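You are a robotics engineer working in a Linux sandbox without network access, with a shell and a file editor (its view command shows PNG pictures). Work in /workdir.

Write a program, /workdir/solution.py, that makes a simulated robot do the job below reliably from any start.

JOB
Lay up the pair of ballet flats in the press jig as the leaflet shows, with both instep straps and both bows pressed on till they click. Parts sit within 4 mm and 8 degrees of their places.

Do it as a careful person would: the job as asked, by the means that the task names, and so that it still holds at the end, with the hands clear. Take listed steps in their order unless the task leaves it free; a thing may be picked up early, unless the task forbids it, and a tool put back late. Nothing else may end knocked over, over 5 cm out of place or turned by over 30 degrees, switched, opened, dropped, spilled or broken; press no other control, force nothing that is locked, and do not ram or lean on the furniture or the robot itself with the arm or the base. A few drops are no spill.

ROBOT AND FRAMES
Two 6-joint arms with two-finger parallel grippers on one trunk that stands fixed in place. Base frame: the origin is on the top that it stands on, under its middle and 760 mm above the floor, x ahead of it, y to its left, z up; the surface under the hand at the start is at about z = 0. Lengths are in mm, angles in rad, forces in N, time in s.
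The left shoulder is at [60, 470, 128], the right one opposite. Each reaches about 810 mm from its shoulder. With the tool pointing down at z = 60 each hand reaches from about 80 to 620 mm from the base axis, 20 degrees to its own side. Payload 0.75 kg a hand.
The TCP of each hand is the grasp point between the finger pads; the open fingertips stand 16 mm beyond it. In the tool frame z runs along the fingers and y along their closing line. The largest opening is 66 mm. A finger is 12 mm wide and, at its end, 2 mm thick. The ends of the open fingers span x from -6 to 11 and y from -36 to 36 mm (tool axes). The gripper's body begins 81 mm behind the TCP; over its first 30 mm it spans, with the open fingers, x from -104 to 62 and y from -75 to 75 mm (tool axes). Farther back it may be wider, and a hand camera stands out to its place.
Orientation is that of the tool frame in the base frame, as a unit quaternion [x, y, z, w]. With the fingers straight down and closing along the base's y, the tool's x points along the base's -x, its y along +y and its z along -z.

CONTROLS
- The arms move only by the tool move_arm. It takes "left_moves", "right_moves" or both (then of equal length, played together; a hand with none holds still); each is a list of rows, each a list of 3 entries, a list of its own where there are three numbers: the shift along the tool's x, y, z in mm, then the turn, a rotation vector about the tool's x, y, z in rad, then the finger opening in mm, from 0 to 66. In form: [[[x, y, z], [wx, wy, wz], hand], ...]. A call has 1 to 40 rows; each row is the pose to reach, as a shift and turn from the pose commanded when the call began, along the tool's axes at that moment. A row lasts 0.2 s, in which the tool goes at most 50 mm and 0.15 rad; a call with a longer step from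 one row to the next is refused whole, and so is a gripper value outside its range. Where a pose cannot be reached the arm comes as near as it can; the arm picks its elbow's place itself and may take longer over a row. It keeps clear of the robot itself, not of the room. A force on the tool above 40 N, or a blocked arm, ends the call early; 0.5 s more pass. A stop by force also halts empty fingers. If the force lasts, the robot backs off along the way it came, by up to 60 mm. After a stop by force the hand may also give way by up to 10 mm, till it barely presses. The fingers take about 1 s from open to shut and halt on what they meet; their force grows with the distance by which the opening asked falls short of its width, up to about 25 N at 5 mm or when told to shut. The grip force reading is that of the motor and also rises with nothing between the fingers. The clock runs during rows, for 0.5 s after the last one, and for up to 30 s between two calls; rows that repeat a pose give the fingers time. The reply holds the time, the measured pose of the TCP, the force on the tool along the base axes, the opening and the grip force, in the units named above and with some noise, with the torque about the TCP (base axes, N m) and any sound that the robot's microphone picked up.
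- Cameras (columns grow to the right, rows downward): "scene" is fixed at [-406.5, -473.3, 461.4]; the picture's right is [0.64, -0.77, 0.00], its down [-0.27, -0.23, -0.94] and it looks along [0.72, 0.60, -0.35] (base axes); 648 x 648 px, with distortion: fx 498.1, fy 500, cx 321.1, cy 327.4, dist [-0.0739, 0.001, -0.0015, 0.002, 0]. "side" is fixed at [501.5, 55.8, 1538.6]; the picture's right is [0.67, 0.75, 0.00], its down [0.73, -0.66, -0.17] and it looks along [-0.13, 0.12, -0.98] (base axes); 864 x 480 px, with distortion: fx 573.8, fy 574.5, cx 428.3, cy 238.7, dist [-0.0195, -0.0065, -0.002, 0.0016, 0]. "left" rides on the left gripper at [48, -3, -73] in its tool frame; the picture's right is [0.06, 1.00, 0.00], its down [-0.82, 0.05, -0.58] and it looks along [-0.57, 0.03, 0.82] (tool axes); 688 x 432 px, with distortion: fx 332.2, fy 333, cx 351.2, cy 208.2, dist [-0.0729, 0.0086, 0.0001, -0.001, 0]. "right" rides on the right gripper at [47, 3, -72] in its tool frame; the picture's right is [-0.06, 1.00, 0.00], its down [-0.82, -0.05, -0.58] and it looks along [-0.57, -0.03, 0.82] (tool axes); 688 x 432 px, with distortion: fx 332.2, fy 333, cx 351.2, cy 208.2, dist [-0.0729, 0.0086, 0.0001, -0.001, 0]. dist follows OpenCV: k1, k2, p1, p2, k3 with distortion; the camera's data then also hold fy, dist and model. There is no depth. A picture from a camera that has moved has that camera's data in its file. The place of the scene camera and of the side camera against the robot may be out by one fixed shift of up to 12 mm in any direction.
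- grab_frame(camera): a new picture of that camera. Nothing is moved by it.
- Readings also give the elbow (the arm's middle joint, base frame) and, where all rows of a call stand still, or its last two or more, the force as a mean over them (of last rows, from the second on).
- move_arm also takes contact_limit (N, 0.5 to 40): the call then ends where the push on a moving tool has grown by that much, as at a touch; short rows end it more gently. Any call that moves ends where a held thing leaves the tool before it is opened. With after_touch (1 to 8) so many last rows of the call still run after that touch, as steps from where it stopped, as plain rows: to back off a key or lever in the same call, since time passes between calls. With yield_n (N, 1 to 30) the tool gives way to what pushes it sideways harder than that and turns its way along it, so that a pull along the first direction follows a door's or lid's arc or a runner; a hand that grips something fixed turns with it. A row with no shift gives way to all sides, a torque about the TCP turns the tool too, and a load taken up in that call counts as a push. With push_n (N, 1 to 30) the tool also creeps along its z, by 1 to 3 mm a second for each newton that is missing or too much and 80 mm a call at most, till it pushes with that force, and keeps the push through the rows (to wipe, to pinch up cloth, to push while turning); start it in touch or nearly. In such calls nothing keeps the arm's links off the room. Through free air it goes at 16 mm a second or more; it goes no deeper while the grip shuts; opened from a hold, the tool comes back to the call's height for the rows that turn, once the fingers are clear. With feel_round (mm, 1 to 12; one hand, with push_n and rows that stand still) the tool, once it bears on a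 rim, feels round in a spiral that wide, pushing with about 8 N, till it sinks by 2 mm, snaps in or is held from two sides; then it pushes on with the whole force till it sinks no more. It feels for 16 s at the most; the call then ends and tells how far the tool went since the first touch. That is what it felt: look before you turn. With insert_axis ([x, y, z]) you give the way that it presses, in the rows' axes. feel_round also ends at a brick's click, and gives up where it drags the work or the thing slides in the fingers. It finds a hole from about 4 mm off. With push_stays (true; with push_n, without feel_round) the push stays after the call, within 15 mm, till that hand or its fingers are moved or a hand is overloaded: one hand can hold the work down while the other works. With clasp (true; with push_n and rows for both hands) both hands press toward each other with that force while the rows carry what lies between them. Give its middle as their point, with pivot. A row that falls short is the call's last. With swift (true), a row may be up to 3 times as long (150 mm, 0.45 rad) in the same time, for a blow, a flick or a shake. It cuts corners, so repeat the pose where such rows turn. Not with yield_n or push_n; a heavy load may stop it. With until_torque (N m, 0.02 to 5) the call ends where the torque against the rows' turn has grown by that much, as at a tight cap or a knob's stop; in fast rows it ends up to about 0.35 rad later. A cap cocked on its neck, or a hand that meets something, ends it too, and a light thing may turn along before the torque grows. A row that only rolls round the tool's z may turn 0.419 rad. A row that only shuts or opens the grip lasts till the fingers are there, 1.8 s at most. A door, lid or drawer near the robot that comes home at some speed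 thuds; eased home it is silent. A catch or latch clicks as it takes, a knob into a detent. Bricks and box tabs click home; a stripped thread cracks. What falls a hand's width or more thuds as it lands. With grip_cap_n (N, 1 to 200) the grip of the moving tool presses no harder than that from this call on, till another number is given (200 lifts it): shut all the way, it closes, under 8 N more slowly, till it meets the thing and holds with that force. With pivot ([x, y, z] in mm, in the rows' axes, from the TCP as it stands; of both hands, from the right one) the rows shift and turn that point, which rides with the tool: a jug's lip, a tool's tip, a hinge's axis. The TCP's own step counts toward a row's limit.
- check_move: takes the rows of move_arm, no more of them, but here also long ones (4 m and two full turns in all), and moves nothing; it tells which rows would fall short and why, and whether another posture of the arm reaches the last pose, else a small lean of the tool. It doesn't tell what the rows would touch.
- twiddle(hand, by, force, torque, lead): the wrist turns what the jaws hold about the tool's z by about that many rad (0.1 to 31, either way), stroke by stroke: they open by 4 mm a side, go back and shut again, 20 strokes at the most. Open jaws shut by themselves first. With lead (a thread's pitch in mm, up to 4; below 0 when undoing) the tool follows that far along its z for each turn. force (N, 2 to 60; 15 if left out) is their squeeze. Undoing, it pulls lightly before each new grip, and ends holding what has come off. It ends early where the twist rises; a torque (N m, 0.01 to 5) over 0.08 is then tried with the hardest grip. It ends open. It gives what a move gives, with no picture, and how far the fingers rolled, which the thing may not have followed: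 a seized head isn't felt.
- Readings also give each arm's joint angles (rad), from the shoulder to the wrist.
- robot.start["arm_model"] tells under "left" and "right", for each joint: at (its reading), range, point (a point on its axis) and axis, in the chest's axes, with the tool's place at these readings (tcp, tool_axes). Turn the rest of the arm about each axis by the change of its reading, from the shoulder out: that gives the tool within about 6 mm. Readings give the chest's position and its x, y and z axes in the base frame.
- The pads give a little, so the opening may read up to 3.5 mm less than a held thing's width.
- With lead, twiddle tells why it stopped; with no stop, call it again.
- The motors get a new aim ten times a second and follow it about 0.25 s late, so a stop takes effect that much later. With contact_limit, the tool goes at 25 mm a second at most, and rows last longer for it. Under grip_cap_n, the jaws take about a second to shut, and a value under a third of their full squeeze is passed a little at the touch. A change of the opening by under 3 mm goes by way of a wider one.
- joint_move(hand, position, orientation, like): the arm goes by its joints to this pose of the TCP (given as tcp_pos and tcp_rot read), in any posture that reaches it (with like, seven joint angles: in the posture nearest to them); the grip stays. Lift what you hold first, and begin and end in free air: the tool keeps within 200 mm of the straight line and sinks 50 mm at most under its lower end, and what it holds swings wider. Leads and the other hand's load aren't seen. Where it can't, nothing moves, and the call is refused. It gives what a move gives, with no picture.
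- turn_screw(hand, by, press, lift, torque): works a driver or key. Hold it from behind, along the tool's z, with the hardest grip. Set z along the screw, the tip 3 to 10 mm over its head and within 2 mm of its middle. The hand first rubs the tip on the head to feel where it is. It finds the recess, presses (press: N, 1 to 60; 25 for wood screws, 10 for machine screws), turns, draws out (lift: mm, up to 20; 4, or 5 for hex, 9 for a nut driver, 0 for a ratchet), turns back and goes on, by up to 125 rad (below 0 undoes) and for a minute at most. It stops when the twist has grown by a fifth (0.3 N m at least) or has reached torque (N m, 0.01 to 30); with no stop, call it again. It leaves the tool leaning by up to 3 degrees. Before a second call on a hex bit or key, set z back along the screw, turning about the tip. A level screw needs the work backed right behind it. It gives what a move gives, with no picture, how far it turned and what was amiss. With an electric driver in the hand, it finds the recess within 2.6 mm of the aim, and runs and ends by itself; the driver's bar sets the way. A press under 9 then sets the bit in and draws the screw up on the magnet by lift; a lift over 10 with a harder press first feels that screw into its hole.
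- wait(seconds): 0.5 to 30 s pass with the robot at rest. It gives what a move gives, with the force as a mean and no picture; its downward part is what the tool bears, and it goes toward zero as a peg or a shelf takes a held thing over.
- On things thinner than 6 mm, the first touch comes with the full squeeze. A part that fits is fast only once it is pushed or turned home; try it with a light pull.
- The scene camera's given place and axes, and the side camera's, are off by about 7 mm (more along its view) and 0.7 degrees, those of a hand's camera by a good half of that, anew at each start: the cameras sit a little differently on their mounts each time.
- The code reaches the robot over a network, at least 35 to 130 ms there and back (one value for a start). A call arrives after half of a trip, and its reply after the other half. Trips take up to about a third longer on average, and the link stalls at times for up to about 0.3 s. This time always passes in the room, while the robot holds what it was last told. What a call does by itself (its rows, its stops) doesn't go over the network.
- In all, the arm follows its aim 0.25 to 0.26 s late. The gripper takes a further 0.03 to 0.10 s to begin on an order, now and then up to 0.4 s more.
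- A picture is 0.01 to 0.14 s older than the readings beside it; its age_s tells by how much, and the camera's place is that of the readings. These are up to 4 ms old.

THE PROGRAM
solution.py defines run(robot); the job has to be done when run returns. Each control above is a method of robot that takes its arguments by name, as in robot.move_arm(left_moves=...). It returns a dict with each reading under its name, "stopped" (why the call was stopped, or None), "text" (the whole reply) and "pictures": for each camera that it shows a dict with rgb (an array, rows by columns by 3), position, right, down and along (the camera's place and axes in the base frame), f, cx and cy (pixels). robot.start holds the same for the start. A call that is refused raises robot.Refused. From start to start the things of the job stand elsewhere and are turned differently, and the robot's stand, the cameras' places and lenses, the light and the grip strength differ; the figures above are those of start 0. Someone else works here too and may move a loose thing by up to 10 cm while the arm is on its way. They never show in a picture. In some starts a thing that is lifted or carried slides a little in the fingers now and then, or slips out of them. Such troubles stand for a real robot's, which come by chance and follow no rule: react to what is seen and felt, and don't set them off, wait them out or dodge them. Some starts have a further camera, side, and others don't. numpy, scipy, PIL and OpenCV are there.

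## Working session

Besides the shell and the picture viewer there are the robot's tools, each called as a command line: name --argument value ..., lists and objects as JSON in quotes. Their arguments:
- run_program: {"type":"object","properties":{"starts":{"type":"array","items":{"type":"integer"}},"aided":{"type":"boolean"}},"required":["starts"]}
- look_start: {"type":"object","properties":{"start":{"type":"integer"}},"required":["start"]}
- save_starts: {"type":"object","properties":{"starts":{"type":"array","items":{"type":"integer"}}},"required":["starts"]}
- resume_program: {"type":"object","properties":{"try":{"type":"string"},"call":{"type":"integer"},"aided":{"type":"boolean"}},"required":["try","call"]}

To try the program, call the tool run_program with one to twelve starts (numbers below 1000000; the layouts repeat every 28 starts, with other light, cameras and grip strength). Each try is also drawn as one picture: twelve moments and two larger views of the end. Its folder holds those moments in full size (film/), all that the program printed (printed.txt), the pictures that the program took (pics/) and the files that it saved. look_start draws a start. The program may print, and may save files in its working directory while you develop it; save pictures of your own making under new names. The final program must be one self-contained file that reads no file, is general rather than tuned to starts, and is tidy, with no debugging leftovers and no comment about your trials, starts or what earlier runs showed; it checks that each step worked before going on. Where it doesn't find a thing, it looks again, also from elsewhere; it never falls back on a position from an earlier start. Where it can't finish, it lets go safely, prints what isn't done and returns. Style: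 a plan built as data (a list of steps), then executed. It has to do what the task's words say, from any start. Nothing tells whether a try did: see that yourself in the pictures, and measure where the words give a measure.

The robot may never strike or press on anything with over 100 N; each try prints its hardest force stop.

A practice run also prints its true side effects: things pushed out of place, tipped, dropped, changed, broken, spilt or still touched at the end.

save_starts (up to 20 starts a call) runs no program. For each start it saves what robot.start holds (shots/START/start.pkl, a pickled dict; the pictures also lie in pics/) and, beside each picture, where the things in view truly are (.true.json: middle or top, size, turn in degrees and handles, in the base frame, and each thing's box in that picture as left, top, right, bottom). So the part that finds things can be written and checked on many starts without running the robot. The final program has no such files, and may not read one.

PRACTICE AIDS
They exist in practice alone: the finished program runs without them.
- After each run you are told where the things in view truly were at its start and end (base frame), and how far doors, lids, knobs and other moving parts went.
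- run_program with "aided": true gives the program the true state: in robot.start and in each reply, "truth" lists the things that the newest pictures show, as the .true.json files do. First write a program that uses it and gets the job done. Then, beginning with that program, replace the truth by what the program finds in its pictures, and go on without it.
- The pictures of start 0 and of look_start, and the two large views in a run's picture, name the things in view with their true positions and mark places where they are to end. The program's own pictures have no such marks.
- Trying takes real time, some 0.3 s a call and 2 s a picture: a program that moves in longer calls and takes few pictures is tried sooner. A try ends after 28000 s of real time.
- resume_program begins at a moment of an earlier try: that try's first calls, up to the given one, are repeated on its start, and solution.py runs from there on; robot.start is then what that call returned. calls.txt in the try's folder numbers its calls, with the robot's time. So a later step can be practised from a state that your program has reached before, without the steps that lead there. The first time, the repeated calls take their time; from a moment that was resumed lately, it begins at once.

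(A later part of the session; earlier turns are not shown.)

```bash
cd /workdir && cat src/a_geom.py src/b_colours.py src/c_parts.py src/f_world.py src/g_sight.py
```

```text
import collections
import contextlib
import functools
import itertools
import re

import cv2
import numpy as np
from scipy.interpolate import CubicSpline
from scipy.ndimage import gaussian_filter1d, maximum_filter1d
from scipy.spatial import Delaunay
from scipy.spatial.transform import Rotation


# ---------------------------------------------------------------- poses (4 x 4, mm)

def pose(position=(0, 0, 0), rotation=None):
    T = np.eye(4)
    T[:3, 3] = position
    if rotation is not None:
        T[:3, :3] = rotation
    return T


def rot_y(a):
    c, s = np.cos(a), np.sin(a)
    return np.array([[c, 0, s], [0, 1, 0], [-s, 0, c]])


def rot_z(a):
    c, s = np.cos(a), np.sin(a)
    return np.array([[c, -s, 0], [s, c, 0], [0, 0, 1]])


def flat(x, y, z=0.0, yaw=0.0):
    return pose((x, y, z), rot_z(yaw))


def inv(T):
    return pose(-T[:3, :3].T @ T[:3, 3], T[:3, :3].T)


def carry(T, points):
    return np.asarray(points, float) @ T[:3, :3].T + T[:3, 3]


def step_pose(step):
    """The pose that a shift and a rotation vector stand for."""
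    return pose(step[:3], cv2.Rodrigues(np.array(step[3:6], float))[0])


def pose_step(T):
    return np.r_[T[:3, 3], Rotation.from_matrix(T[:3, :3]).as_rotvec()]


def skew(v):
    return np.array([[0, -v[2], v[1]], [v[2], 0, -v[0]], [-v[1], v[0], 0]])


def adjoint(T):
    """Rewrites a small step in the frame T as a step in T's parent frame."""
    R = T[:3, :3]
    return np.block([[R, skew(T[:3, 3]) @ R], [np.zeros((3, 3)), R]])


def heading(T):
    return np.arctan2(T[1, 0], T[0, 0])


def lean(T):
    return np.arccos(np.clip(T[2, 2], -1, 1))


def gap(A, B):
    """How far apart two poses lie in plan."""
    return np.linalg.norm(A[:2, 3] - B[:2, 3])


def wrap(a):
    return (a + np.pi) % (2 * np.pi) - np.pi


def unit(v):
    return v / np.maximum(np.linalg.norm(v, axis=-1, keepdims=True), 1e-9)


# ---------------------------------------------------------------- materials

# Red and blue against green with their spread, and the brightness against the bench with its spread; all logarithms.
MATERIALS = {
    "bench": (0.00, 0.00, 0.10, 0.00, 0.40),
    "plate": (-0.01, 0.05, 0.10, -0.20, 0.30),
    "rubber": (-0.06, 0.08, 0.10, -0.60, 0.20),
    "finger": (0.02, 0.04, 0.12, -1.60, 0.40),
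    "paper": (0.03, 0.01, 0.10, 0.15, 0.30),
    "print": (0.02, 0.02, 0.14, -0.30, 0.30),
    "heel": (0.38, -0.27, 0.11, -0.90, 0.35),
    "sole": (0.20, -0.31, 0.09, -0.20, 0.40),
    "pocket": (0.21, -0.32, 0.11, -0.55, 0.40),
    "wood": (0.22, -0.30, 0.09, -0.30, 0.40),
    "steel": (-0.03, 0.05, 0.13, -0.50, 0.25),
    "cushion": (-0.45, -0.22, 0.12, -0.25, 0.40),
    "insole": (0.075, -0.10, 0.07, 0.12, 0.30),
    "window": (0.22, -0.29, 0.16, -0.50, 0.40),
    "gel": (-0.73, 0.41, 0.18, -0.30, 0.40),
    "pink": (0.74, 0.20, 0.16, -0.55, 0.55),
    "lining": (0.21, -0.12, 0.16, -0.80, 0.40),
    "piping": (0.16, 0.03, 0.14, 0.15, 0.30),
    "gold": (0.26, -0.80, 0.22, -0.65, 0.60),
    "ribbon": (0.02, 0.01, 0.08, 0.15, 0.15),
}
MATERIAL_NUMBER = {name: number for number, name in enumerate(MATERIALS)}
MATERIAL_TABLE = np.array(list(MATERIALS.values()))


# ---------------------------------------------------------------- the things of the job
# Each in its own frame: x towards the toe, y to the left, z up from its underside; handed ones for the left foot.

LAST = [(94.7, -7.4), (93.5, 2.5), (85.0, 14.1), (70.7, 23.3), (55.4, 28.7), (38.3, 31.3), (19.8, 29.9), (-5.5, 25.5),
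        (-39.5, 22.9), (-69.2, 22.2), (-88.4, 15.9), (-94.9, 0.0), (-88.4, -15.8), (-68.7, -21.8), (-39.7, -20.4),
        (-15.9, -19.8), (5.8, -23.4), (25.6, -29.1), (45.3, -32.1), (63.5, -29.7), (79.1, -24.6), (90.7, -16.1)]
UPPER_BULGE = [(94.4, -7.4, 21.0), (92.4, 2.0, 21.9), (83.6, 12.5, 23.4), (69.4, 20.7, 24.7), (54.6, 25.6, 25.8),
               (38.0, 28.7, 26.3), (20.1, 27.4, 25.4), (-4.9, 23.3, 24.1), (-39.9, 21.4, 24.5), (-69.8, 21.6, 26.7),
               (-86.2, 17.4, 28.2), (-95.4, 0.0, 28.5), (-86.4, -17.3, 28.0), (-69.9, -21.5, 26.0), (-40.0, -20.2, 23.3),
               (-14.9, -20.1, 22.3), (5.2, -23.7, 22.6), (25.2, -29.0, 23.1), (46.1, -31.7, 23.0), (63.4, -29.2, 22.5),
               (79.1, -24.3, 21.7), (90.7, -15.9, 20.9)]
TOPLINE = [(38.6, -1.0, 28.6), (37.7, 3.9, 28.5), (34.2, 10.0, 28.0), (27.9, 14.9, 27.4), (20.2, 17.7, 27.2),
           (10.0, 19.6, 27.6), (-4.0, 20.0, 28.9), (-19.9, 19.3, 30.8), (-44.8, 18.9, 34.6), (-70.7, 18.8, 40.0),
           (-86.7, 15.3, 43.0), (-95.0, -0.2, 44.0), (-86.6, -15.1, 43.2), (-70.9, -19.1, 39.5), (-45.2, -18.2, 34.2),
           (-25.2, -17.1, 31.2), (-8.1, -17.8, 29.5), (5.8, -18.7, 29.5), (17.8, -18.8, 28.8), (27.6, -16.3, 28.7),
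           (34.0, -11.8, 28.5), (37.9, -5.8, 28.5)]
LEAFLET_LEAN = 0.53
LEAFLET_SHOES = [(-128, 48), (-108, 78), (-118, 68), (-94, 37), (-74, 68), (-84, 57), (85, 73), (116, 73), (44, 160), (69, 152)]
INSOLE_ON_TRAY = np.array([-5.0, -37.0])
NEST = np.array([-3.4, 52.0])
PLATE_TOP, RIM_TOP, PAD_TOP, TRAY_TOP, PEDESTAL_TOP = 9.9, 14.7, 17.2, 5.1, 15.0
POCKET_FLOOR, SOLE_FLOOR, SOLE_TOP, INSOLE_TOP, LEDGE_TOP, STUD_TOP = 3.0, 6.4, 13.3, 2.4, 18.7, 31.5
HEEL_X, SHANK_X, CUSHION_X, GEL_X = -73.4, -18.9, 41.2, -67.5
LEDGES, STUD = (-11.9, 1.6), (51.1, -2.3)


def jig_meshes():
    meshes = [slab(rounded(226.5, 198.0, 1, -1.9, steps=2), 0, PLATE_TOP, "plate", 0.4)]
    for y in (NEST[1], -NEST[1]):
        inner = d_shape(51.6, 47.8, 4.1, HEEL_X, y)
        rim = outset(inner, ((4.3, PLATE_TOP), (4.2, RIM_TOP), (1.3, RIM_TOP), (0, PLATE_TOP)))
        meshes += [slab(rounded(123.6, 55.1, 1.5, 25.4, y, 2), PLATE_TOP, PAD_TOP, "rubber", 0.4),
                   loft(rim, "rubber", caps=(False, False))]
    return meshes


def tray_meshes():
    pedestals = ((19, 16, -75.5, 43), (28, 22, -13.5, 43), (36, 8, 59, 43), (8, 32, -55, -37), (8, 32, 42, -37))
    return [slab(rounded(189.6, 134.6, 0.5, steps=2), 0, TRAY_TOP, "wood")] + [
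        slab(rounded(length, width, 0.2, x, y, 2), TRAY_TOP, PEDESTAL_TOP - 0.2, "wood", marks=False)
        for length, width, x, y in pedestals]


def sole_meshes():
    last, inside = smooth(LAST), 0.3
    wall = outset(last, ((3.3, 0), (3.3, 2), (3.6, SOLE_TOP - 1), (2.9, SOLE_TOP), (2.4, SOLE_TOP), (inside, SOLE_FLOOR)))
    pockets = [circle(3.7, -78.9, steps=8), circle(3.7, -60.9, steps=8), rounded(55.9, 13.5, 1.4, SHANK_X, -0.2, 2),
               rounded(44.1, 36.0, 3.7, CUSHION_X, -0.4)]
    return [loft(wall, "sole", caps=(True, False)), pierced(grown(last, inside), SOLE_FLOOR, pockets, "sole")] + [
        loft(outset(outline, ((-0.2, POCKET_FLOOR), (0, SOLE_FLOOR))), "pocket", caps=(True, False)) for outline in pockets]


def insole_meshes():
    return [slab(smooth(LAST), 0, INSOLE_TOP, "insole"), patch(rounded(30.8, 24.8, 4.4, GEL_X), INSOLE_TOP, "window")]


def upper_meshes():
    last, bulge, top = smooth(LAST), smooth(UPPER_BULGE), smooth(TOPLINE)
    foot, hem = outset(last, ((-0.2, 0), (-2.0, 0)))
    skin = [(1 - s) ** 2 * foot + 2 * s * (1 - s) * bulge + s * s * top for s in np.linspace(0, 1, 6)]
    tube = [(0.9 * np.cos(a), top[:, 2] + 1.5 * np.sin(a)) for a in np.linspace(-0.5, 1.5, 7) * np.pi]
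    pin = outset(circle(2.0, *STUD), ((0, STUD_TOP), (0, STUD_TOP + 2.1), (-1, STUD_TOP + 3.2)))
    return [loft(skin, "pink", caps=(False, False), back="lining"), loft([hem, foot], "lining", caps=(False, False)),
            loft(outset(top[:, :2], tube), "piping", caps=(False, False)), loft(pin, "gold"),
            slab(circle(5.4, *STUD, 16), 28.9, STUD_TOP, "gold", 0.4)] + [
        slab(rounded(13.5, 7, 0.5, LEDGES[0], LEDGES[1] + y * 24.9, 2), 15.6, LEDGE_TOP, "gold", 0.2) for y in (1, -1)]


def strap_meshes():
    half = np.array([(27.2, 0), (27.3, 5.0), (27.4, 10.4), (26.8, 14.6), (24.9, 18.9), (21.8, 22.5), (17.3, 25.6), (12.1, 27.9),
                     (6.1, 29.2)])
    outer = np.vstack([half, [(0, 29.7)], half[::-1] * [-1, 1]])
    inner = outer + 2.5 * unit(np.gradient(outer, axis=0))[:, ::-1] * [-1, 1]
    x = 5.9
    cuts = np.array([[[x, *i], [x, *o], [-x, *o], [-x, *i]] for o, i in zip(outer, inner)])
    return [loft(cuts, "pink", closed=False), loft(cuts[:, [3, 0]], "insole", (False, False), closed=False, marks=False)]


def bow_meshes():
    half = np.array([(3.0, 5.1), (8.8, 15.1), (7.8, 17.8)])
    plan = np.vstack([half, [(0, 18.8)], half[::-1] * [-1, 1]])
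    wing = loft(outset(plan, ((-1.1, 0), (0, 1.3), (0, 7.0), (-1.9, 9.2))), "ribbon")
    knot = outset(circle(5.3, steps=16), ((-0.5, 0), (0, 1), (0, 7.6), (-1.0, 8.9), (-1.9, 9.8)))
    return [wing, mirrored(wing), loft(knot, "gold")]


def on_leaflet(points):
    """Points of the sheet, given to the right of its middle and up from its foot, in the easel's frame."""
    right, up = np.asarray(points, float).T
    return np.c_[up * np.sin(LEAFLET_LEAN), -right, up * np.cos(LEAFLET_LEAN)]


def leaflet_meshes():
    def sheet(corners, material, forward):
        return Mesh(on_leaflet(corners) - [forward, 0, 0], [(0, 1, 2), (0, 2, 3)], material)

    return [sheet([(-210, 6), (210, 6), (210, 303), (-210, 303)], "paper", 0),
            sheet([(70.5, 18), (130.5, 18), (130.5, 86), (70.5, 86)], "print", 0.1),
            sheet([(-150, 41), (-87, 19), (-52, 73), (-115, 93)], "print", 0.1)]


BUILDERS = {
    "jig": jig_meshes,
    "leaflet": leaflet_meshes,
    "tray": tray_meshes,
    "heel": lambda: [slab(d_shape(49.9, 46.0, 3.3), 0, 7.4, "heel", 0.3)],
    "sole": sole_meshes,
    "shank": lambda: [slab(rounded(54.0, 11.4, 0.5, steps=2), 0, 1.2, "steel")],
    "cushion": lambda: [slab(rounded(41.5, 33.7, 3.6, steps=4), 0, 3.8, "cushion", 0.6)],
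    "insole": insole_meshes,
    "gel": lambda: [slab(rounded(29.0, 23.1, 5.0, steps=4), 0, 5.6, "gel", 0.8)],
    "upper": upper_meshes,
    "strap": strap_meshes,
    "bow": bow_meshes,
}
HANDED = ("sole", "insole", "upper")
SAME_TURNED_ROUND = ("shank", "cushion", "gel", "strap", "bow")
# Turns (degrees about x and y) that bring a part onto the other faces on which it may lie after a fall; and the turns
# that are tried when it is sought, which include leaning and leave out what looks the same.
ON_SIDE, ON_END, UPSIDE_DOWN = ((90, 0), (-90, 0)), ((0, 90), (0, -90)), (0, 180)
FACES = {"sole": (*ON_SIDE, UPSIDE_DOWN), "insole": (UPSIDE_DOWN,), "upper": (*ON_SIDE, UPSIDE_DOWN),
         "strap": (*ON_END, UPSIDE_DOWN), "bow": (*ON_END, UPSIDE_DOWN)}
SOUGHT = {kind: ((33, 0), (-33, 0), (62, 0), (-62, 0), *FACES[kind]) for kind in HANDED}
SOUGHT.update(strap=(ON_END[0], UPSIDE_DOWN), bow=(ON_END[0],))


def resting(points, turn):
    """The pose that gives these points such a turn, and then sets them on the ground over the origin."""
    R = Rotation.from_rotvec([*turn, 0], degrees=True).as_matrix()
    turned = points @ R.T
    return pose(-np.r_[(turned.min(0) + turned.max(0))[:2] / 2, turned[:, 2].min()], R)


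def lie_of(kind, side, topple):
    """A part's own frame within the level frame that it is given when it has toppled."""
    return resting(points_of(kind, side), topple) if topple else np.eye(4)


@functools.lru_cache(None)
def meshes_of(kind, side=1, topple=()):
    if topple:
        T = lie_of(kind, side, topple)
        return [Mesh(carry(T, mesh.points), mesh.faces, mesh.material, mesh.back, mesh.marks) for mesh in meshes_of(kind, side)]
    return BUILDERS[kind]() if side > 0 else [mirrored(mesh) for mesh in meshes_of(kind)]


@functools.lru_cache(None)
def points_of(kind, side=1, topple=()):
    return np.vstack([mesh.points for mesh in meshes_of(kind, side, topple)])


# ---------------------------------------------------------------- what is known of the arms and the things

def spread(across, up, tilt, turn):
    return np.array([across, across, up, tilt, tilt, turn])


SLID, SEATED, SHIFTED = spread(2.5, 1.5, 0.04, 0.04), spread(0.8, 0.4, 0.01, 0.015), spread(7, 1, 0.02, 0.15)
SWUNG = np.array([6, 2, 5, 0.04, 0.15, 0.06])
# An arm's errors: its joints' zeros, its stand, its flange, and a part that wanders with the posture.
ARM_SPREAD = np.r_[0.04, 0.015, 0.015, 0.045, 0.04, 0.05, spread(6, 6, 0.006, 0.006), spread(0.6, 0.6, 0.004, 0.004),
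                   spread(0.4, 0.4, 0.002, 0.002)]
ARM_SLOT = {hand: slice(24 * k, 24 * k + 24) for k, hand in enumerate(HANDS)}


class Thing:
    """A rigid thing with its pose: in the base frame, or in the tool's frame of the hand that holds it."""

    def __init__(self, kind, side, T, topple=()):
        self.kind, self.side, self.pose, self.topple = kind, side, T, topple
        self.holder, self.finder, self.quality = None, None, 0.0
        self.covered, self.handled, self.relayed, self.failed_grips = False, False, False, []

    @property
    def meshes(self):
        return meshes_of(self.kind, self.side, self.topple)

    @property
    def points(self):
        return points_of(self.kind, self.side, self.topple)

    @property
    def size(self):
        return np.ptp(self.points, axis=0)

    @property
    def middle(self):
        return carry(self.pose, (0, 0, self.size[2] / 2))

    def on_nearest_face(self):
        """The same thing in the same pose, but counted as lying on the face that is nearest to being its lowest."""
        own = self.pose @ lie_of(self.kind, self.side, self.topple)
        return min((Thing(self.kind, self.side, own @ inv(lie_of(self.kind, self.side, topple)), topple)
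                    for topple in ((), *FACES.get(self.kind, ()))), key=lambda thing: lean(thing.pose))


class World:
    """One Kalman filter over the errors of both arms and the poses of all things."""

    def __init__(self):
        self.errors = {hand: np.zeros(24) for hand in HANDS}
        self.mounts, self.postures, self.things, self.lost = {}, {}, [], {}
        self.clicked, self.popped = False, False
        self.covariance = np.diag(np.tile(ARM_SPREAD, 2) ** 2)

    @contextlib.contextmanager
    def supposing(self):
        """What is added or taken in within this block is undone after it."""
        things, covariance = list(self.things), self.covariance.copy()
        errors, poses = {hand: self.errors[hand].copy() for hand in HANDS}, [thing.pose for thing in things]
        postures = dict(self.postures)
        yield
        self.things, self.covariance, self.errors, self.postures = things, covariance, errors, postures
        for thing, T in zip(things, poses):
            thing.pose = T

    def all_of(self, kind):
        return [thing for thing in self.things if thing.kind == kind]

    def start_anew(self, hand):
        """Forgets the things that only this arm knows, and keeps its errors as a good guess only."""
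        for thing in [thing for thing in self.things if thing.finder == hand]:
            self.forget(thing)
        slot = ARM_SLOT[hand]
        self.covariance[slot, slot] = 2 * self.covariance[slot, slot] + 0.01 * np.diag(ARM_SPREAD ** 2)

    def stand_and_flange(self, hand):
        errors, at = self.errors[hand], pose(shoulder(hand))
        return at @ step_pose(errors[6:12]) @ inv(at), step_pose(errors[12:18] + errors[18:])

    def tool(self, hand, q):
        """Where the tool truly is at these joint readings."""
        stand, flange = self.stand_and_flange(hand)
        return stand @ forward(hand, q + self.errors[hand][:6]) @ flange

    def joints(self, hand, T):
        """The joint readings at which the tool truly is at T; None where there are none."""
        stand, flange = self.stand_and_flange(hand)
        q = inverse(hand, inv(stand) @ T @ inv(flange))
        return None if q is None else q - self.errors[hand][:6]

    def slot(self, thing):
        first = 48 + 6 * self.things.index(thing)
        return slice(first, first + 6)

    def add(self, hand, q, thing, doubt):
        """Adds a thing that this hand's camera has shown, so that its place in plan is as unsure as the hand's."""
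        self.things.append(thing)
        self.covariance = np.pad(self.covariance, (0, 6))
        slopes = adjoint(inv(thing.pose) @ self.tool(hand, q)) @ self.tool_slopes(hand, q)
        slopes[2:5] = 0
        self.change_frame(thing, thing.pose, slopes, None)
        self.loosen(thing, doubt)

    def forget(self, thing):
        slot = self.slot(thing)
        self.covariance = np.delete(np.delete(self.covariance, slot, 0), slot, 1)
        self.things.remove(thing)

    def lose(self, thing, around):
        """Drops a thing from the map, to be searched for round this place."""
        self.lost[thing.kind] = around
        self.forget(thing)

    def loosen(self, thing, doubt):
        self.covariance[self.slot(thing), self.slot(thing)] += np.diag(doubt ** 2)

    def wander(self, hand, q):
        """In a new posture, part of what the last pictures told about the tool's place no longer holds."""
        keep, self.postures[hand] = np.exp(-1.5 * np.linalg.norm(q - self.postures.get(hand, q))), q
        slot = slice(ARM_SLOT[hand].stop - 6, ARM_SLOT[hand].stop)
        self.errors[hand][18:] *= keep
        self.covariance[slot] *= keep
        self.covariance[:, slot] *= keep
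        self.covariance[slot, slot] += np.diag(ARM_SPREAD[18:] ** 2 * (1 - keep ** 2))

    def tool_slopes(self, hand, q):
        slopes = np.zeros((6, len(self.covariance)))
        slopes[:, ARM_SLOT[hand]] = np.hstack([jacobian(hand, q + self.errors[hand][:6]),
                                               adjoint(inv(self.tool(hand, q)) @ pose(shoulder(hand))), np.eye(6), np.eye(6)])
        return slopes

    def in_tool(self, hand, q, thing):
        """A thing's pose in the tool's frame, and how its step there hangs on the filter's state."""
        T = thing.pose if thing.holder else inv(self.tool(hand, q)) @ thing.pose
        slopes = np.zeros((6, len(self.covariance))) if thing.holder else -adjoint(inv(T)) @ self.tool_slopes(hand, q)
        slopes[:, self.slot(thing)] += np.eye(6)
        return T, slopes

    def change_frame(self, thing, T, slopes, holder):
        change = np.eye(len(self.covariance))
        change[self.slot(thing)] = slopes
        self.covariance = change @ self.covariance @ change.T
        thing.pose, thing.holder = T, holder

    def take(self, hand, q, thing):
        self.change_frame(thing, *self.in_tool(hand, q, thing), hand)

    def leave(self, hand, q, thing):
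        slopes = adjoint(inv(thing.pose)) @ self.tool_slopes(hand, q)
        slopes[:, self.slot(thing)] += np.eye(6)
        self.change_frame(thing, self.tool(hand, q) @ thing.pose, slopes, None)

    def seat(self, thing, base, place, doubt):
        """Puts a thing at this place in the frame of another."""
        slopes = np.zeros((6, len(self.covariance)))
        slopes[:, self.slot(base)] = adjoint(inv(place))
        self.change_frame(thing, base.pose @ place, slopes, None)
        self.loosen(thing, doubt)

    def update(self, slopes, information, pull):
        """Takes in a measurement of slopes @ state, given as its information matrix and that times its innovation."""
        linked = self.covariance @ slopes.T
        gain = linked @ np.linalg.inv(np.eye(len(pull)) + information @ slopes @ linked)
        state = gain @ pull
        self.covariance -= gain @ information @ linked.T
        self.covariance = (self.covariance + self.covariance.T) / 2
        for hand in HANDS:
            self.errors[hand] += state[ARM_SLOT[hand]]
        for thing, step in zip(self.things, state[48:].reshape(-1, 6)):
            thing.pose = thing.pose @ step_pose(step)

    def pin(self, thing, T, doubt):
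        """Takes in that a thing's pose is T."""
        slopes = np.zeros((6, len(self.covariance)))
        slopes[:, self.slot(thing)] = np.eye(6)
        self.update(slopes, np.diag(doubt ** -2.0), pose_step(inv(thing.pose) @ T) / doubt ** 2)

    def tie(self, thing, base, place, doubt):
        """Takes in that a thing lies at this place in the frame of another, unless that is too great a surprise."""
        now = inv(base.pose) @ thing.pose
        slopes = np.zeros((6, len(self.covariance)))
        slopes[:, self.slot(thing)], slopes[:, self.slot(base)] = np.eye(6), -adjoint(inv(now))
        step = pose_step(inv(now) @ place)
        if step @ np.linalg.solve(slopes @ self.covariance @ slopes.T + np.diag(doubt ** 2), step) > 40:
            return False
        self.update(slopes, np.diag(doubt ** -2.0), step / doubt ** 2)
        return True


# ---------------------------------------------------------------- following things in a picture

class Sight:
    """One picture of a hand's camera, with the joint readings and the opening at which it was taken."""

    def __init__(self, world, hand, q, picture, opening, dice):
        self.world, self.hand, self.q, self.picture, self.dice = world, hand, q, picture, dice
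        self.fits = {}
        picture.hide_fingers(world.mounts[hand], opening)

    @property
    def camera(self):
        return self.world.tool(self.hand, self.q) @ self.world.mounts[self.hand]

    @property
    def things(self):
        return [thing for thing in self.world.things if {thing.holder, thing.finder} <= {None, self.hand}]

    def expected(self, thing):
        return inv(self.world.mounts[self.hand] if thing.holder else self.camera) @ thing.pose

    def share_shown(self, thing):
        points = probes_of("leaflet")[0][0] if thing.kind == "leaflet" else thing.points
        return self.picture.shows(carry(self.expected(thing), points)).mean()

    def size_shown(self, thing):
        return self.share_shown(thing) * thing.size[:2].sum() / np.linalg.norm(self.expected(thing)[:3, 3])

    def cover(self, thing, material=None):
        """The pixels on which a thing should show, with a small margin; if it has this material, only those of it."""
        mask, T = np.zeros_like(self.picture.clear), self.expected(thing)
        shapes = [face for mesh in thing.meshes if mesh.material == material
                  for face in carry(T, mesh.points)[mesh.faces] if np.linalg.det(face) < 0] or [carry(T, thing.points)]
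        if thing.kind == "leaflet":
            shapes = [np.linspace(shapes[0][:4], np.roll(shapes[0][:4], 1, 0), 20).reshape(-1, 3)]
        for points in (points[points[:, 2] > 10] for points in shapes):
            if len(points) > 2:
                cv2.fillConvexPoly(mask, cv2.convexHull(np.int32(self.picture.pixels(points).round())), 1)
        return cv2.dilate(mask, np.ones((5, 5))) > 0

    def heights(self, pixels):
        """The heights of what should show at these pixels."""
        camera, rays = self.camera, self.picture.rays(pixels)
        pieces = [piece for thing in self.things if thing.kind != "leaflet" and self.share_shown(thing) > 0
                  for piece in pieces_of(thing.meshes, self.expected(thing))]
        depth = np.minimum(cast_rays(pieces, rays)[0], 1e4)
        return np.maximum(carry(camera, rays * depth[:, None])[:, 2], 0)

    def others(self, thing):
        """The pieces of the other things that may lie before or behind this one."""
        def box(points):
            xy = points[:, :2] / np.maximum(points[:, 2:], 1e-3)
            return xy.min(0), xy.max(0)

        low, high = box(carry(self.expected(thing), thing.points))
        pieces = []
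        for other in self.things:
            if other is not thing:
                T = self.expected(other)
                points = carry(T, other.points)
                start, end = box(points)
                if points[:, 2].max() > 10 and (start < high + 0.05).all() and (end > low - 0.05).all():
                    pieces += pieces_of(other.meshes, T)
        return pieces

    def fit(self, thing, extra=np.zeros(6)):
        """Fits a thing near its expected pose, which may be out by an extra doubt; tells how great a surprise that is."""
        self.world.wander(self.hand, self.q)
        _, slopes = self.world.in_tool(self.hand, self.q, thing)
        expected = self.expected(thing)
        narrow = slopes @ self.world.covariance @ slopes.T + self.floor(thing, expected)
        wide = narrow + np.diag(extra ** 2)
        fit = Fit(self.picture, thing.meshes, expected, wide, self.others(thing), self.dice)
        step = pose_step(inv(expected) @ fit.pose)
        fit.surprise, fit.jump = step @ np.linalg.solve(wide, step), step @ np.linalg.solve(narrow, step)
        return fit

    @staticmethod
    def floor(thing, T):
        """The covariance that no number of marks brings down, since shapes and edges are only known so well."""
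        size = thing.size[:2]
        ray = inv(T)[:3, 3]
        distance = np.linalg.norm(ray)
        blur = 0.1 + 0.0006 * distance
        floor = np.diag(np.r_[[blur] * 3, 3 * blur / size[1], 3 * blur / size[0], 1.5 * blur / size.max()] ** 2)
        floor[:3, :3] += np.outer(ray, ray) * (2 * blur / size.mean()) ** 2
        return floor

    def take_in(self, thing, fit):
        _, slopes = self.world.in_tool(self.hand, self.q, thing)
        pull = fit.information @ pose_step(inv(self.expected(thing)) @ fit.pose) + fit.pull
        damping = np.linalg.inv(np.eye(6) + fit.information @ self.floor(thing, fit.pose))
        self.world.update(slopes, damping @ fit.information, damping @ pull)

    def follow(self, thing, *extras, limit=30):
        """Looks for a thing where it is expected, then ever farther off, and takes in what is seen."""
        extra, fit = None, self.fit(thing)
        for doubt in extras:
            if fit.quality > LOOKS[thing.kind].quality + 0.1 and fit.surprise < 12:
                break
            other = self.fit(thing, doubt)
            if other.surprise < 30 and (other.quality > fit.quality + 0.04 or fit.surprise > 12):
                extra, fit = doubt, other
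        self.fits[thing] = fit
        if fit.quality < 0.75 * LOOKS[thing.kind].quality or fit.surprise > limit:
            return False
        if extra is not None and fit.jump > 12:
            self.world.loosen(thing, extra)
        self.take_in(thing, fit)
        return True

    def follow_all(self, but=(), most=5):
        """Follows the things that show largest; those that are not quite where the others suggest may have slid."""
        things = [thing for thing in self.things if not thing.holder and not thing.covered and thing not in but]
        things = [thing for thing in things if thing.kind != "leaflet" and self.share_shown(thing) > 0.2]
        things = sorted(things, key=self.size_shown, reverse=True)[:most]
        agreed = [thing for thing in things if self.follow(thing, limit=12)]
        for thing in things:
            if self.fits[thing].surprise > 12:
                self.follow(thing, *[SLID] * bool(agreed and thing.kind in SEATS))
```

```bash
cd /workdir && cat src/h_finding.py src/i_room.py
```

```text
# ---------------------------------------------------------------- finding things in a picture

# For each kind: the material that betrays it, the height at which it is kept, the share of its edges that shows in a
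# true fit, the turns (degrees) that its colour alone cannot tell apart, and the kinds that show the same colour.
Looks = collections.namedtuple("Looks", "material height quality turns alike")
LOOKS = {
    "insole": Looks("insole", PEDESTAL_TOP, 0.78, (0, 180), ()),
    "upper": Looks("pink", 0, 0.58, (0, 180), ()),
    "sole": Looks("sole", 0, 0.70, (0, 180), ("tray",)),
    "jig": Looks("rubber", 0, 0.62, (0, 180), ()),
    "leaflet": Looks("pink", 0, 0.65, (0,), ("upper",)),
    "tray": Looks("wood", 0, 0.65, (0,), ("sole",)),
    "heel": Looks("heel", 0, 0.78, (0, 60, 120, 180, 240, 300), ("upper",)),
    "cushion": Looks("cushion", PEDESTAL_TOP, 0.78, (0, 90), ()),
    "gel": Looks("gel", PEDESTAL_TOP, 0.70, (0, 45, 90, 135), ()),
    "shank": Looks("steel", PEDESTAL_TOP, 0.78, (0,), ("jig",)),
    "strap": Looks("pink", 0, 0.72, (0,), ("upper",)),
    "bow": Looks("gold", 0, 0.60, (0, 30, 60, 90, 120, 150), ("upper", "strap")),
}
LARGE_KINDS = ("insole", "upper", "sole", "jig", "leaflet", "tray")


def on_work_area(points):
    x, y = points[..., 0], np.abs(points[..., 1])
    from_shoulder = np.hypot(x - shoulder("left")[0], y - shoulder("left")[1])
    return (x > -90) & (from_shoulder < 670) & (from_shoulder > 95) & (np.hypot(x, y) > 55)


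@functools.lru_cache(None)
def probes_of(kind, topple=()):
    """Points that show the kind's material, and points round them that do not, each with the side it is seen from."""
    if kind == "leaflet":
        inside = on_leaflet([(u + du, v + dv) for u, v in LEAFLET_SHOES for du, dv in ((0, 0), (2, 3), (-2, -3))])
        outside = on_leaflet([(u, v) for u in (-160, -50, -10, 30, 60, 141, 170) for v in (25, 50, 75, 100)])
        return [(points, np.tile([-1.0, 0, 0.6], (len(points), 1))) for points in (inside, outside)]
    meshes = [mesh for mesh in meshes_of(kind, 1, topple) if mesh.material == LOOKS[kind].material]
    corners = np.vstack([mesh.points[mesh.faces] for mesh in meshes])
    normals = np.cross(corners[:, 1] - corners[:, 0], corners[:, 2] - corners[:, 0])
    area = np.linalg.norm(normals, axis=1) * (unit(normals)[:, 2] > -0.3)
    dice = np.random.default_rng(0)
    face = np.searchsorted(np.cumsum(area), (np.arange(60) + 0.5) / 60 * area.sum())
    inside = (dice.dirichlet(np.ones(3), 60)[..., None] * corners[face]).sum(1), unit(normals[face])
    plan = np.zeros((300, 300), np.uint8)
    for triangle in corners:
        cv2.fillConvexPoly(plan, np.int32(triangle[:, :2].round() + 150), 1)
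    margin = int(np.clip(np.sqrt(plan.sum()) / 10, 3, 7))
    plan = cv2.dilate(plan, cv2.getStructuringElement(cv2.MORPH_ELLIPSE, (2 * margin + 1,) * 2))
    border = np.vstack(cv2.findContours(plan, cv2.RETR_EXTERNAL, cv2.CHAIN_APPROX_NONE)[0])[:, 0] - 150.0
    border = border[np.linspace(0, len(border), 36, endpoint=False).astype(int)]
    points = corners.reshape(-1, 3)
    distance = np.linalg.norm(border[:, None] - points[:, :2], axis=2)
    nearby = distance < distance.min(1, keepdims=True) + 5
    outward = ring(unit(grown(border, -1) - border), 0)
    outside = np.vstack([ring(border, np.where(nearby, points[:, 2], np.inf).min(1)),
                         ring(border, np.where(nearby, points[:, 2], 0).max(1))])
    return inside, (outside, np.vstack([outward, -outward]) + [0, 0, 0.2])


def colour_scores(picture, layer, camera, probes, places, height):
    """For places (x, y, turn): how much more a thing's material shows on it than round it."""
    c, s, zero = np.cos(places[:, 2]), np.sin(places[:, 2]), np.zeros(len(places))
    turns = np.stack([c, -s, zero, s, c, zero, zero, zero, zero + 1], 1).reshape(-1, 3, 3)
    offsets = ring(places[:, :2], height) - camera[:3, 3]
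    to_camera = np.float32(turns.transpose(0, 2, 1) @ camera[:3, :3])
    eyes = np.float32(-(offsets[:, None] @ turns))
    means, shares = [], []
    for points, normals in probes:
        rays = np.float32(points) - eyes
        facing = (rays * np.float32(normals)).sum(2) < 0
        value, shown = np.moveaxis(picture.sample(layer, rays @ to_camera), 2, 0) * facing
        means.append(value.sum(1) / (shown.sum(1) + 1))
        shares.append(shown.sum(1) / (facing.sum(1) + 1e-6))
    return (means[0] - means[1]) * np.minimum(np.minimum(*shares) / 0.75, 1) ** 0.7


def colour_layer(sight, kind, astray):
    """For each pixel how much it looks like this kind and like nothing known, and whether it tells anything."""
    looks, picture = LOOKS[kind], sight.picture
    known = np.zeros(picture.clear.shape, bool)
    for thing in sorted(sight.things, key=lambda thing: thing.pose[2, 3]):
        if thing.kind in (kind, "leaflet") + looks.alike:
            known[sight.cover(thing, looks.material if astray else None)] = True
        elif astray and thing.kind in HANDED:
            known[sight.cover(thing)] = False
    return np.float32(np.dstack([picture.layer(looks.material) * ~known, picture.clear & ~(known & astray)]))


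def colour_places(sight, kind, within, astray=False, topple=()):
    """Poses at which the colours of the picture would fit a thing of this kind, each with its score."""
    picture, camera, dice = sight.picture, sight.camera, sight.dice
    layer, probes, found = colour_layer(sight, kind, astray), probes_of(kind, topple), []
    count, labels, boxes, _ = cv2.connectedComponentsWithStats(np.uint8(layer[..., 0] > 0.5))
    anchors = probes[0][0]
    breadth = np.ptp(anchors[:, :2], axis=0)
    for label in 1 + np.argsort(-boxes[1:, cv2.CC_STAT_AREA])[:12]:
        if boxes[label, cv2.CC_STAT_AREA] < 8:
            break
        pixels = np.argwhere(labels == label)[:, ::-1]
        some = pixels[dice.integers(len(pixels), size=600)]
        resting_share = 20 if topple and kind in HANDED else 75
        height = np.percentile(sight.heights(some[:60]), resting_share) + 2 if astray else LOOKS[kind].height
        rays = picture.rays(some) @ camera[:3, :3].T
        anchor, turn = anchors[dice.integers(len(anchors), size=600)], dice.uniform(-np.pi, np.pi, 600)
        depth = (height + anchor[:, 2] - camera[2, 3]) / np.minimum(rays[:, 2], -1e-3)
        if kind != "leaflet" and len(pixels) * (np.median(depth) / picture.focal) ** 2 < 0.06 * breadth.prod():
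            continue
        spot = (camera[:3, 3] + rays * depth[:, None]) @ [1, 1j, 0] - anchor @ [1, 1j, 0] * np.exp(1j * turn)
        places = np.c_[spot.real, spot.imag, turn]
        places = places[within(places)]
        if len(places) < 20:
            continue
        jitter = np.array([0.12 * breadth.min() + 1] * 2 + [0.15])
        for _ in range(4):
            scores = colour_scores(picture, layer, camera, probes, places, height)
            best = np.argsort(-scores)[:16]
            top, score = places[best], scores[best[0]]
            if score < 0.15:
                break
            places, jitter = np.vstack([top, np.repeat(top, 14, 0) + dice.normal(size=(224, 3)) * jitter]), 0.55 * jitter
        if score > (0.25 if astray else 0.35):
            found.append((score, flat(top[0, 0], top[0, 1], height, top[0, 2])))
    return found


def take_in_all(sights, thing, doubt):
    """Adds a thing and fits it in each of the sights; returns the mean quality of these fits."""
    sights[0].world.add(sights[0].hand, sights[0].q, thing, doubt)
    qualities, weights = [], []
    for sight in sights:
        fit = sight.fit(thing)
        if fit.quality > 0.4 and fit.surprise < 30:
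            sight.take_in(thing, fit)
        elif not qualities:
            return 0.0
        qualities.append(fit.quality * (fit.surprise < 30))
        weights.append(fit.count)
    return np.average(qualities, weights=weights) if sum(weights) > (60 if thing.kind in LARGE_KINDS else 14) else 0.0


def tried_out(sights, thing, doubt):
    """A thing as it would be fitted in these sights, with the quality of that, while the world stays as it is."""
    with sights[0].world.supposing():
        thing.quality = take_in_all(sights, thing, doubt)
    return thing


def best_sights(sights, first, thing):
    others = (sight for sight in sights if sight is not first and sight.share_shown(thing) > 0.45)
    return [first] + sorted(others, key=lambda sight: -sight.size_shown(thing))[:2]


def best_variant(sights, kind, T, doubt, sides=(1, -1), topple=()):
    """Of the ways in which a thing of this kind could lie at T, the one that fits best."""
    variants = [Thing(kind, side, T @ flat(0, 0, 0, np.radians(turn)), topple)
                for side in (sides if kind in HANDED else (1,)) for turn in LOOKS[kind].turns]
    return max((tried_out(sights, thing, doubt) for thing in variants), key=lambda thing: thing.quality)


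def level_doubt(kind):
    return spread(8, 0.4, 0.004, 0.08) if kind in LARGE_KINDS else spread(4, 0.4, 0.004, 0.22)


def discover(sights, kind, within=on_work_area):
    """Adds the things of this kind that the sights show and the world does not know yet; returns them."""
    places = sorted((entry + (sight,) for sight in sights for entry in colour_places(sight, kind, within)),
                    key=lambda entry: -entry[0])
    tried, new, apart = [], [], 45 if kind in LARGE_KINDS else 22
    for _, T, sight in places[:14]:
        known = [thing.pose for thing in sight.things if thing.kind == kind and not thing.holder]
        if any(gap(T, other) < apart for other in known) or sum(gap(T, other) < 15 for other in tried) > 1:
            continue
        tried.append(T)
        chosen = best_sights(sights, sight, Thing(kind, 1, T))
        thing = best_variant(chosen, kind, T, level_doubt(kind))
        if thing.quality > LOOKS[kind].quality:
            thing.pose = flat(*thing.pose[:2, 3], T[2, 3], heading(thing.pose))
            thing.quality = take_in_all(chosen, thing, level_doubt(kind))
            new.append(thing)
            if kind in ("jig", "leaflet"):
                break
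    return new


def strays(sights, kind, side, within):
    """Ways in which a part may lie that has fallen or been moved, toppled or on other things; the likeliest first."""
    found, doubt = [], np.maximum(level_doubt(kind), spread(0, 7, 0.14 if kind in LARGE_KINDS else 0.2, 0))
    for topple in ((), *SOUGHT.get(kind, ())):
        for sight in sights:
            for _, T in sorted(colour_places(sight, kind, within, True, topple), key=lambda entry: -entry[0])[:3]:
                stray = best_variant(best_sights(sights, sight, Thing(kind, 1, T)), kind, T, doubt, (side,), topple)
                if all(np.linalg.norm(stray.middle - other.middle) > 9 for other in sight.world.all_of(kind)):
                    found.append(stray)
    return sorted(found, key=lambda thing: -thing.quality + 0.04 * (kind in HANDED and thing.topple == UPSIDE_DOWN))


def adopt(sights, stray):
    """Adds a stray part to the world; as lying level on what is under it, if that fits about as well."""
    world, sights = sights[0].world, sorted(sights, key=lambda sight: -sight.size_shown(stray))
    part = stray.on_nearest_face()
    height = np.percentile(ground(world.things, carry(part.pose, part.points)), 97)
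    level = Thing(part.kind, part.side, flat(*part.pose[:2, 3], height, heading(part.pose)), part.topple)
    doubt = np.maximum(level_doubt(part.kind), spread(0, 1.5, 0.06, 0))
    if tried_out(sights, level, level_doubt(part.kind)).quality > stray.quality - 0.04:
        part.pose, doubt = flat(*level.pose[:2, 3], height, heading(level.pose)), level_doubt(part.kind)
    part.quality, part.handled = take_in_all(sights, part, doubt), True


def find_tray(sights, insole):
    """The tray lies under the insole, with the small parts on the shoe's outer side."""
    x, y = INSOLE_ON_TRAY
    tray = Thing("tray", 1, insole.pose @ flat(-x, -y * insole.side, -PEDESTAL_TOP, np.pi * (insole.side < 0)))
    chosen = sorted(sights, key=lambda sight: -sight.size_shown(tray))[:3]
    if take_in_all(chosen, tray, spread(3, 0.4, 0.004, 0.02)) < LOOKS["tray"].quality:
        sights[0].world.forget(tray)


def over(things, margin=0.0):
    """A test of whether points lie, in plan, within the bounds of any of these things."""
    def test(points):
        hits = np.zeros(len(points), bool)
        for thing in things:
            local = carry(inv(thing.pose), ring(points[:, :2], 0))[:, :2]
            hits |= ((local > thing.points[:, :2].min(0) - margin) & (local < thing.points[:, :2].max(0) + margin)).all(1)
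        return hits
    return test


def survey_alone(sights):
    """Works out one arm's errors from the large parts, then finds these anew with the errors known."""
    world, hand = sights[0].world, sights[0].hand

    def near(points):
        return on_work_area(points) & (np.linalg.norm(points[:, :2] - shoulder(hand)[:2], axis=1) < 760)

    for sight in sights:
        sight.follow_all()
        for kind in ("insole", "upper", "sole"):
            for thing in discover([sight], kind, near):
                thing.finder = hand
    world.start_anew(hand)
    for kind in ("insole", "upper", "sole", "jig"):
        for thing in discover(sights, kind, near):
            thing.finder = hand


def join_surveys(world):
    """Makes one thing of each that both arms have found, which ties the arms' frames together."""
    left, right = ([thing for thing in world.things if thing.finder == hand] for hand in HANDS)
    pairs = [(a, b) for a in left for b in right if (a.kind, a.side) == (b.kind, b.side) and gap(a.pose, b.pose) < 100]
    for pair in sorted(pairs, key=lambda pair: LOOKS[pair[0].kind].quality - min(thing.quality for thing in pair)):
        worse, better = sorted(pair, key=lambda thing: thing.quality)
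        if worse in world.things and better in world.things:
            world.tie(worse, better, np.eye(4), spread(1, 1, 0.01, 0.01))
            world.forget(worse)
    for thing in sorted(world.things, key=lambda thing: thing.quality):
        thing.finder = None
        if any(other is not thing and other.kind == thing.kind and gap(other.pose, thing.pose) < 35 for other in world.things):
            world.forget(thing)


def take_stock(sights):
    world = sights[0].world
    for hand in HANDS:
        survey_alone([sight for sight in sights if sight.hand == hand])
    join_surveys(world)
    discover(sights, "insole")
    for insole in world.all_of("insole"):
        find_tray(sights, insole)
    trays = world.all_of("tray")
    for sole in world.all_of("sole"):
        if over(trays)(sole.pose[None, :3, 3]):
            world.forget(sole)
    for kind in ("upper", "sole", "leaflet"):
        discover(sights, kind)
    for sight in sights:
        sight.follow_all()
    for kind in ("heel", "strap", "bow", "cushion", "gel", "shank"):
        discover(sights, kind, over(trays) if LOOKS[kind].height else on_work_area)


# ---------------------------------------------------------------- room to move

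# Balls (x, y, z, radius) that enclose the gripper's body, and the finger on its +y side when shut.
BODY_BALLS = np.array([(0, 50, -102, 32), (0, -50, -102, 32), (0, 0, -105, 38), (44, 0, -88, 24), (-80, 0, -118, 34),
                       (-42, 0, -122, 34), (0, 0, -150, 42), (0, 0, -200, 45)], float)
FINGER_BALLS = np.array([(3, 0.5, 13, 3), (2, 1.5, 4, 6), (0, 4, -10, 10), (0, 8, -28, 15), (0, 12, -56, 24)], float)
TRUNK = (((0, 0, 0), (0, 0, 70), 56), ((0, 0, 70), (-60, 0, 700), 36))
EASEL_DEPTH, EASEL_HEIGHT = 175.0, 266.0


def box_distance(points, low, high):
    beyond = np.maximum(low - points, points - high)
    return np.linalg.norm(np.maximum(beyond, 0), axis=1) + np.minimum(beyond.max(1), 0)


def rod_distance(points, start, end, radius):
    start, along = np.asarray(start, float), np.subtract(end, start)
    share = np.clip((points - start) @ along / (along @ along), 0, 1)
    return np.linalg.norm(points - start - share[:, None] * along, axis=1) - radius


def thing_distance(thing, points):
    local = carry(inv(thing.pose), points)
    if thing.kind == "leaflet":
        before = local @ [-np.cos(LEAFLET_LEAN), 0, np.sin(LEAFLET_LEAN)]
        return np.maximum(before, box_distance(local, np.array([0, -212, 0]), np.array([EASEL_DEPTH, 212, EASEL_HEIGHT])))
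    return box_distance(local, thing.points.min(0), thing.points.max(0))


def ground(things, points):
    """The height of what lies under each of these points."""
    view = inv(pose([*points[:, :2].mean(0), 2000], TOOL_DOWN))
    pieces = [piece for thing in things if thing.kind != "leaflet" for piece in pieces_of(thing.meshes, view @ thing.pose)]
    rays = carry(view, points)
    return np.maximum(2000 - cast_rays(pieces, rays / rays[:, 2:])[0], 0)


def placed(T, balls):
    return np.c_[carry(T, balls[:, :3]), balls[:, 3]]


def finger_balls(opening):
    one = FINGER_BALLS + [0, opening / 2, 0, 0]
    return np.vstack([one, one * [1, -1, 1, 1]])


def load_balls(thing, T):
    """A thing's bounds as a grid of balls without size, for its pose T."""
    low, high = thing.points.min(0), thing.points.max(0)
    grid = np.meshgrid(*[np.linspace(a, b, 2 + int((b - a) / 45)) for a, b in zip(low, high)], 0)
    return placed(T, np.stack(grid, -1).reshape(-1, 4))


def link_balls(hand, q):
    _, (_, _, elbow, wrist, _, _), _ = linkage(hand, q)
    return ring(np.linspace(elbow, wrist, 4, endpoint=False), 42)


def room_among(things, balls):
    """The least distance between balls and things, or the bench."""
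    distances = [balls[:, 2]] + [thing_distance(thing, balls[:, :3]) for thing in things]
    return (np.min(distances, axis=0) - balls[:, 3]).min()


def cell_distance(world, hand, points):
    """How far points are from what stands tall: the trunk, the easel, the arm's own base and the box behind that."""
    top, y = shoulder(hand), shoulder(hand)[1]
    rods = TRUNK + ((top * [1, 1, 0], top, 86), (top * [1, 1, 0], top * [1, 1, 0.1], 134), ((-75, y, 25), (0, y, 25), 58))
    easels = [thing_distance(easel, points) for easel in world.all_of("leaflet")]
    return np.min([rod_distance(points, *rod) for rod in rods] + easels, axis=0)


def room_for_arm(world, hand, q, extra):
    """The room that the cell leaves an arm at these joint readings, with further balls given in its tool's frame."""
    balls = np.vstack([placed(world.tool(hand, q), np.vstack([BODY_BALLS, extra])), link_balls(hand, q + world.errors[hand][:6])])
    return (cell_distance(world, hand, balls[:, :3]) - balls[:, 3]).min()


def clash(things, balls):
    """By how much balls, if they come from above, sink into things."""
    near = [thing for thing in things if (thing_distance(thing, balls[:, :3]) < balls[:, 3]).any()]
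    rims = (balls[:, None, :3] + balls[:, None, 3:] * ring(circle(0.85, steps=6), -0.3)).reshape(-1, 3)
    return max((ground(near, rims) - rims[:, 2]).max(), 0) if near else 0.0
```

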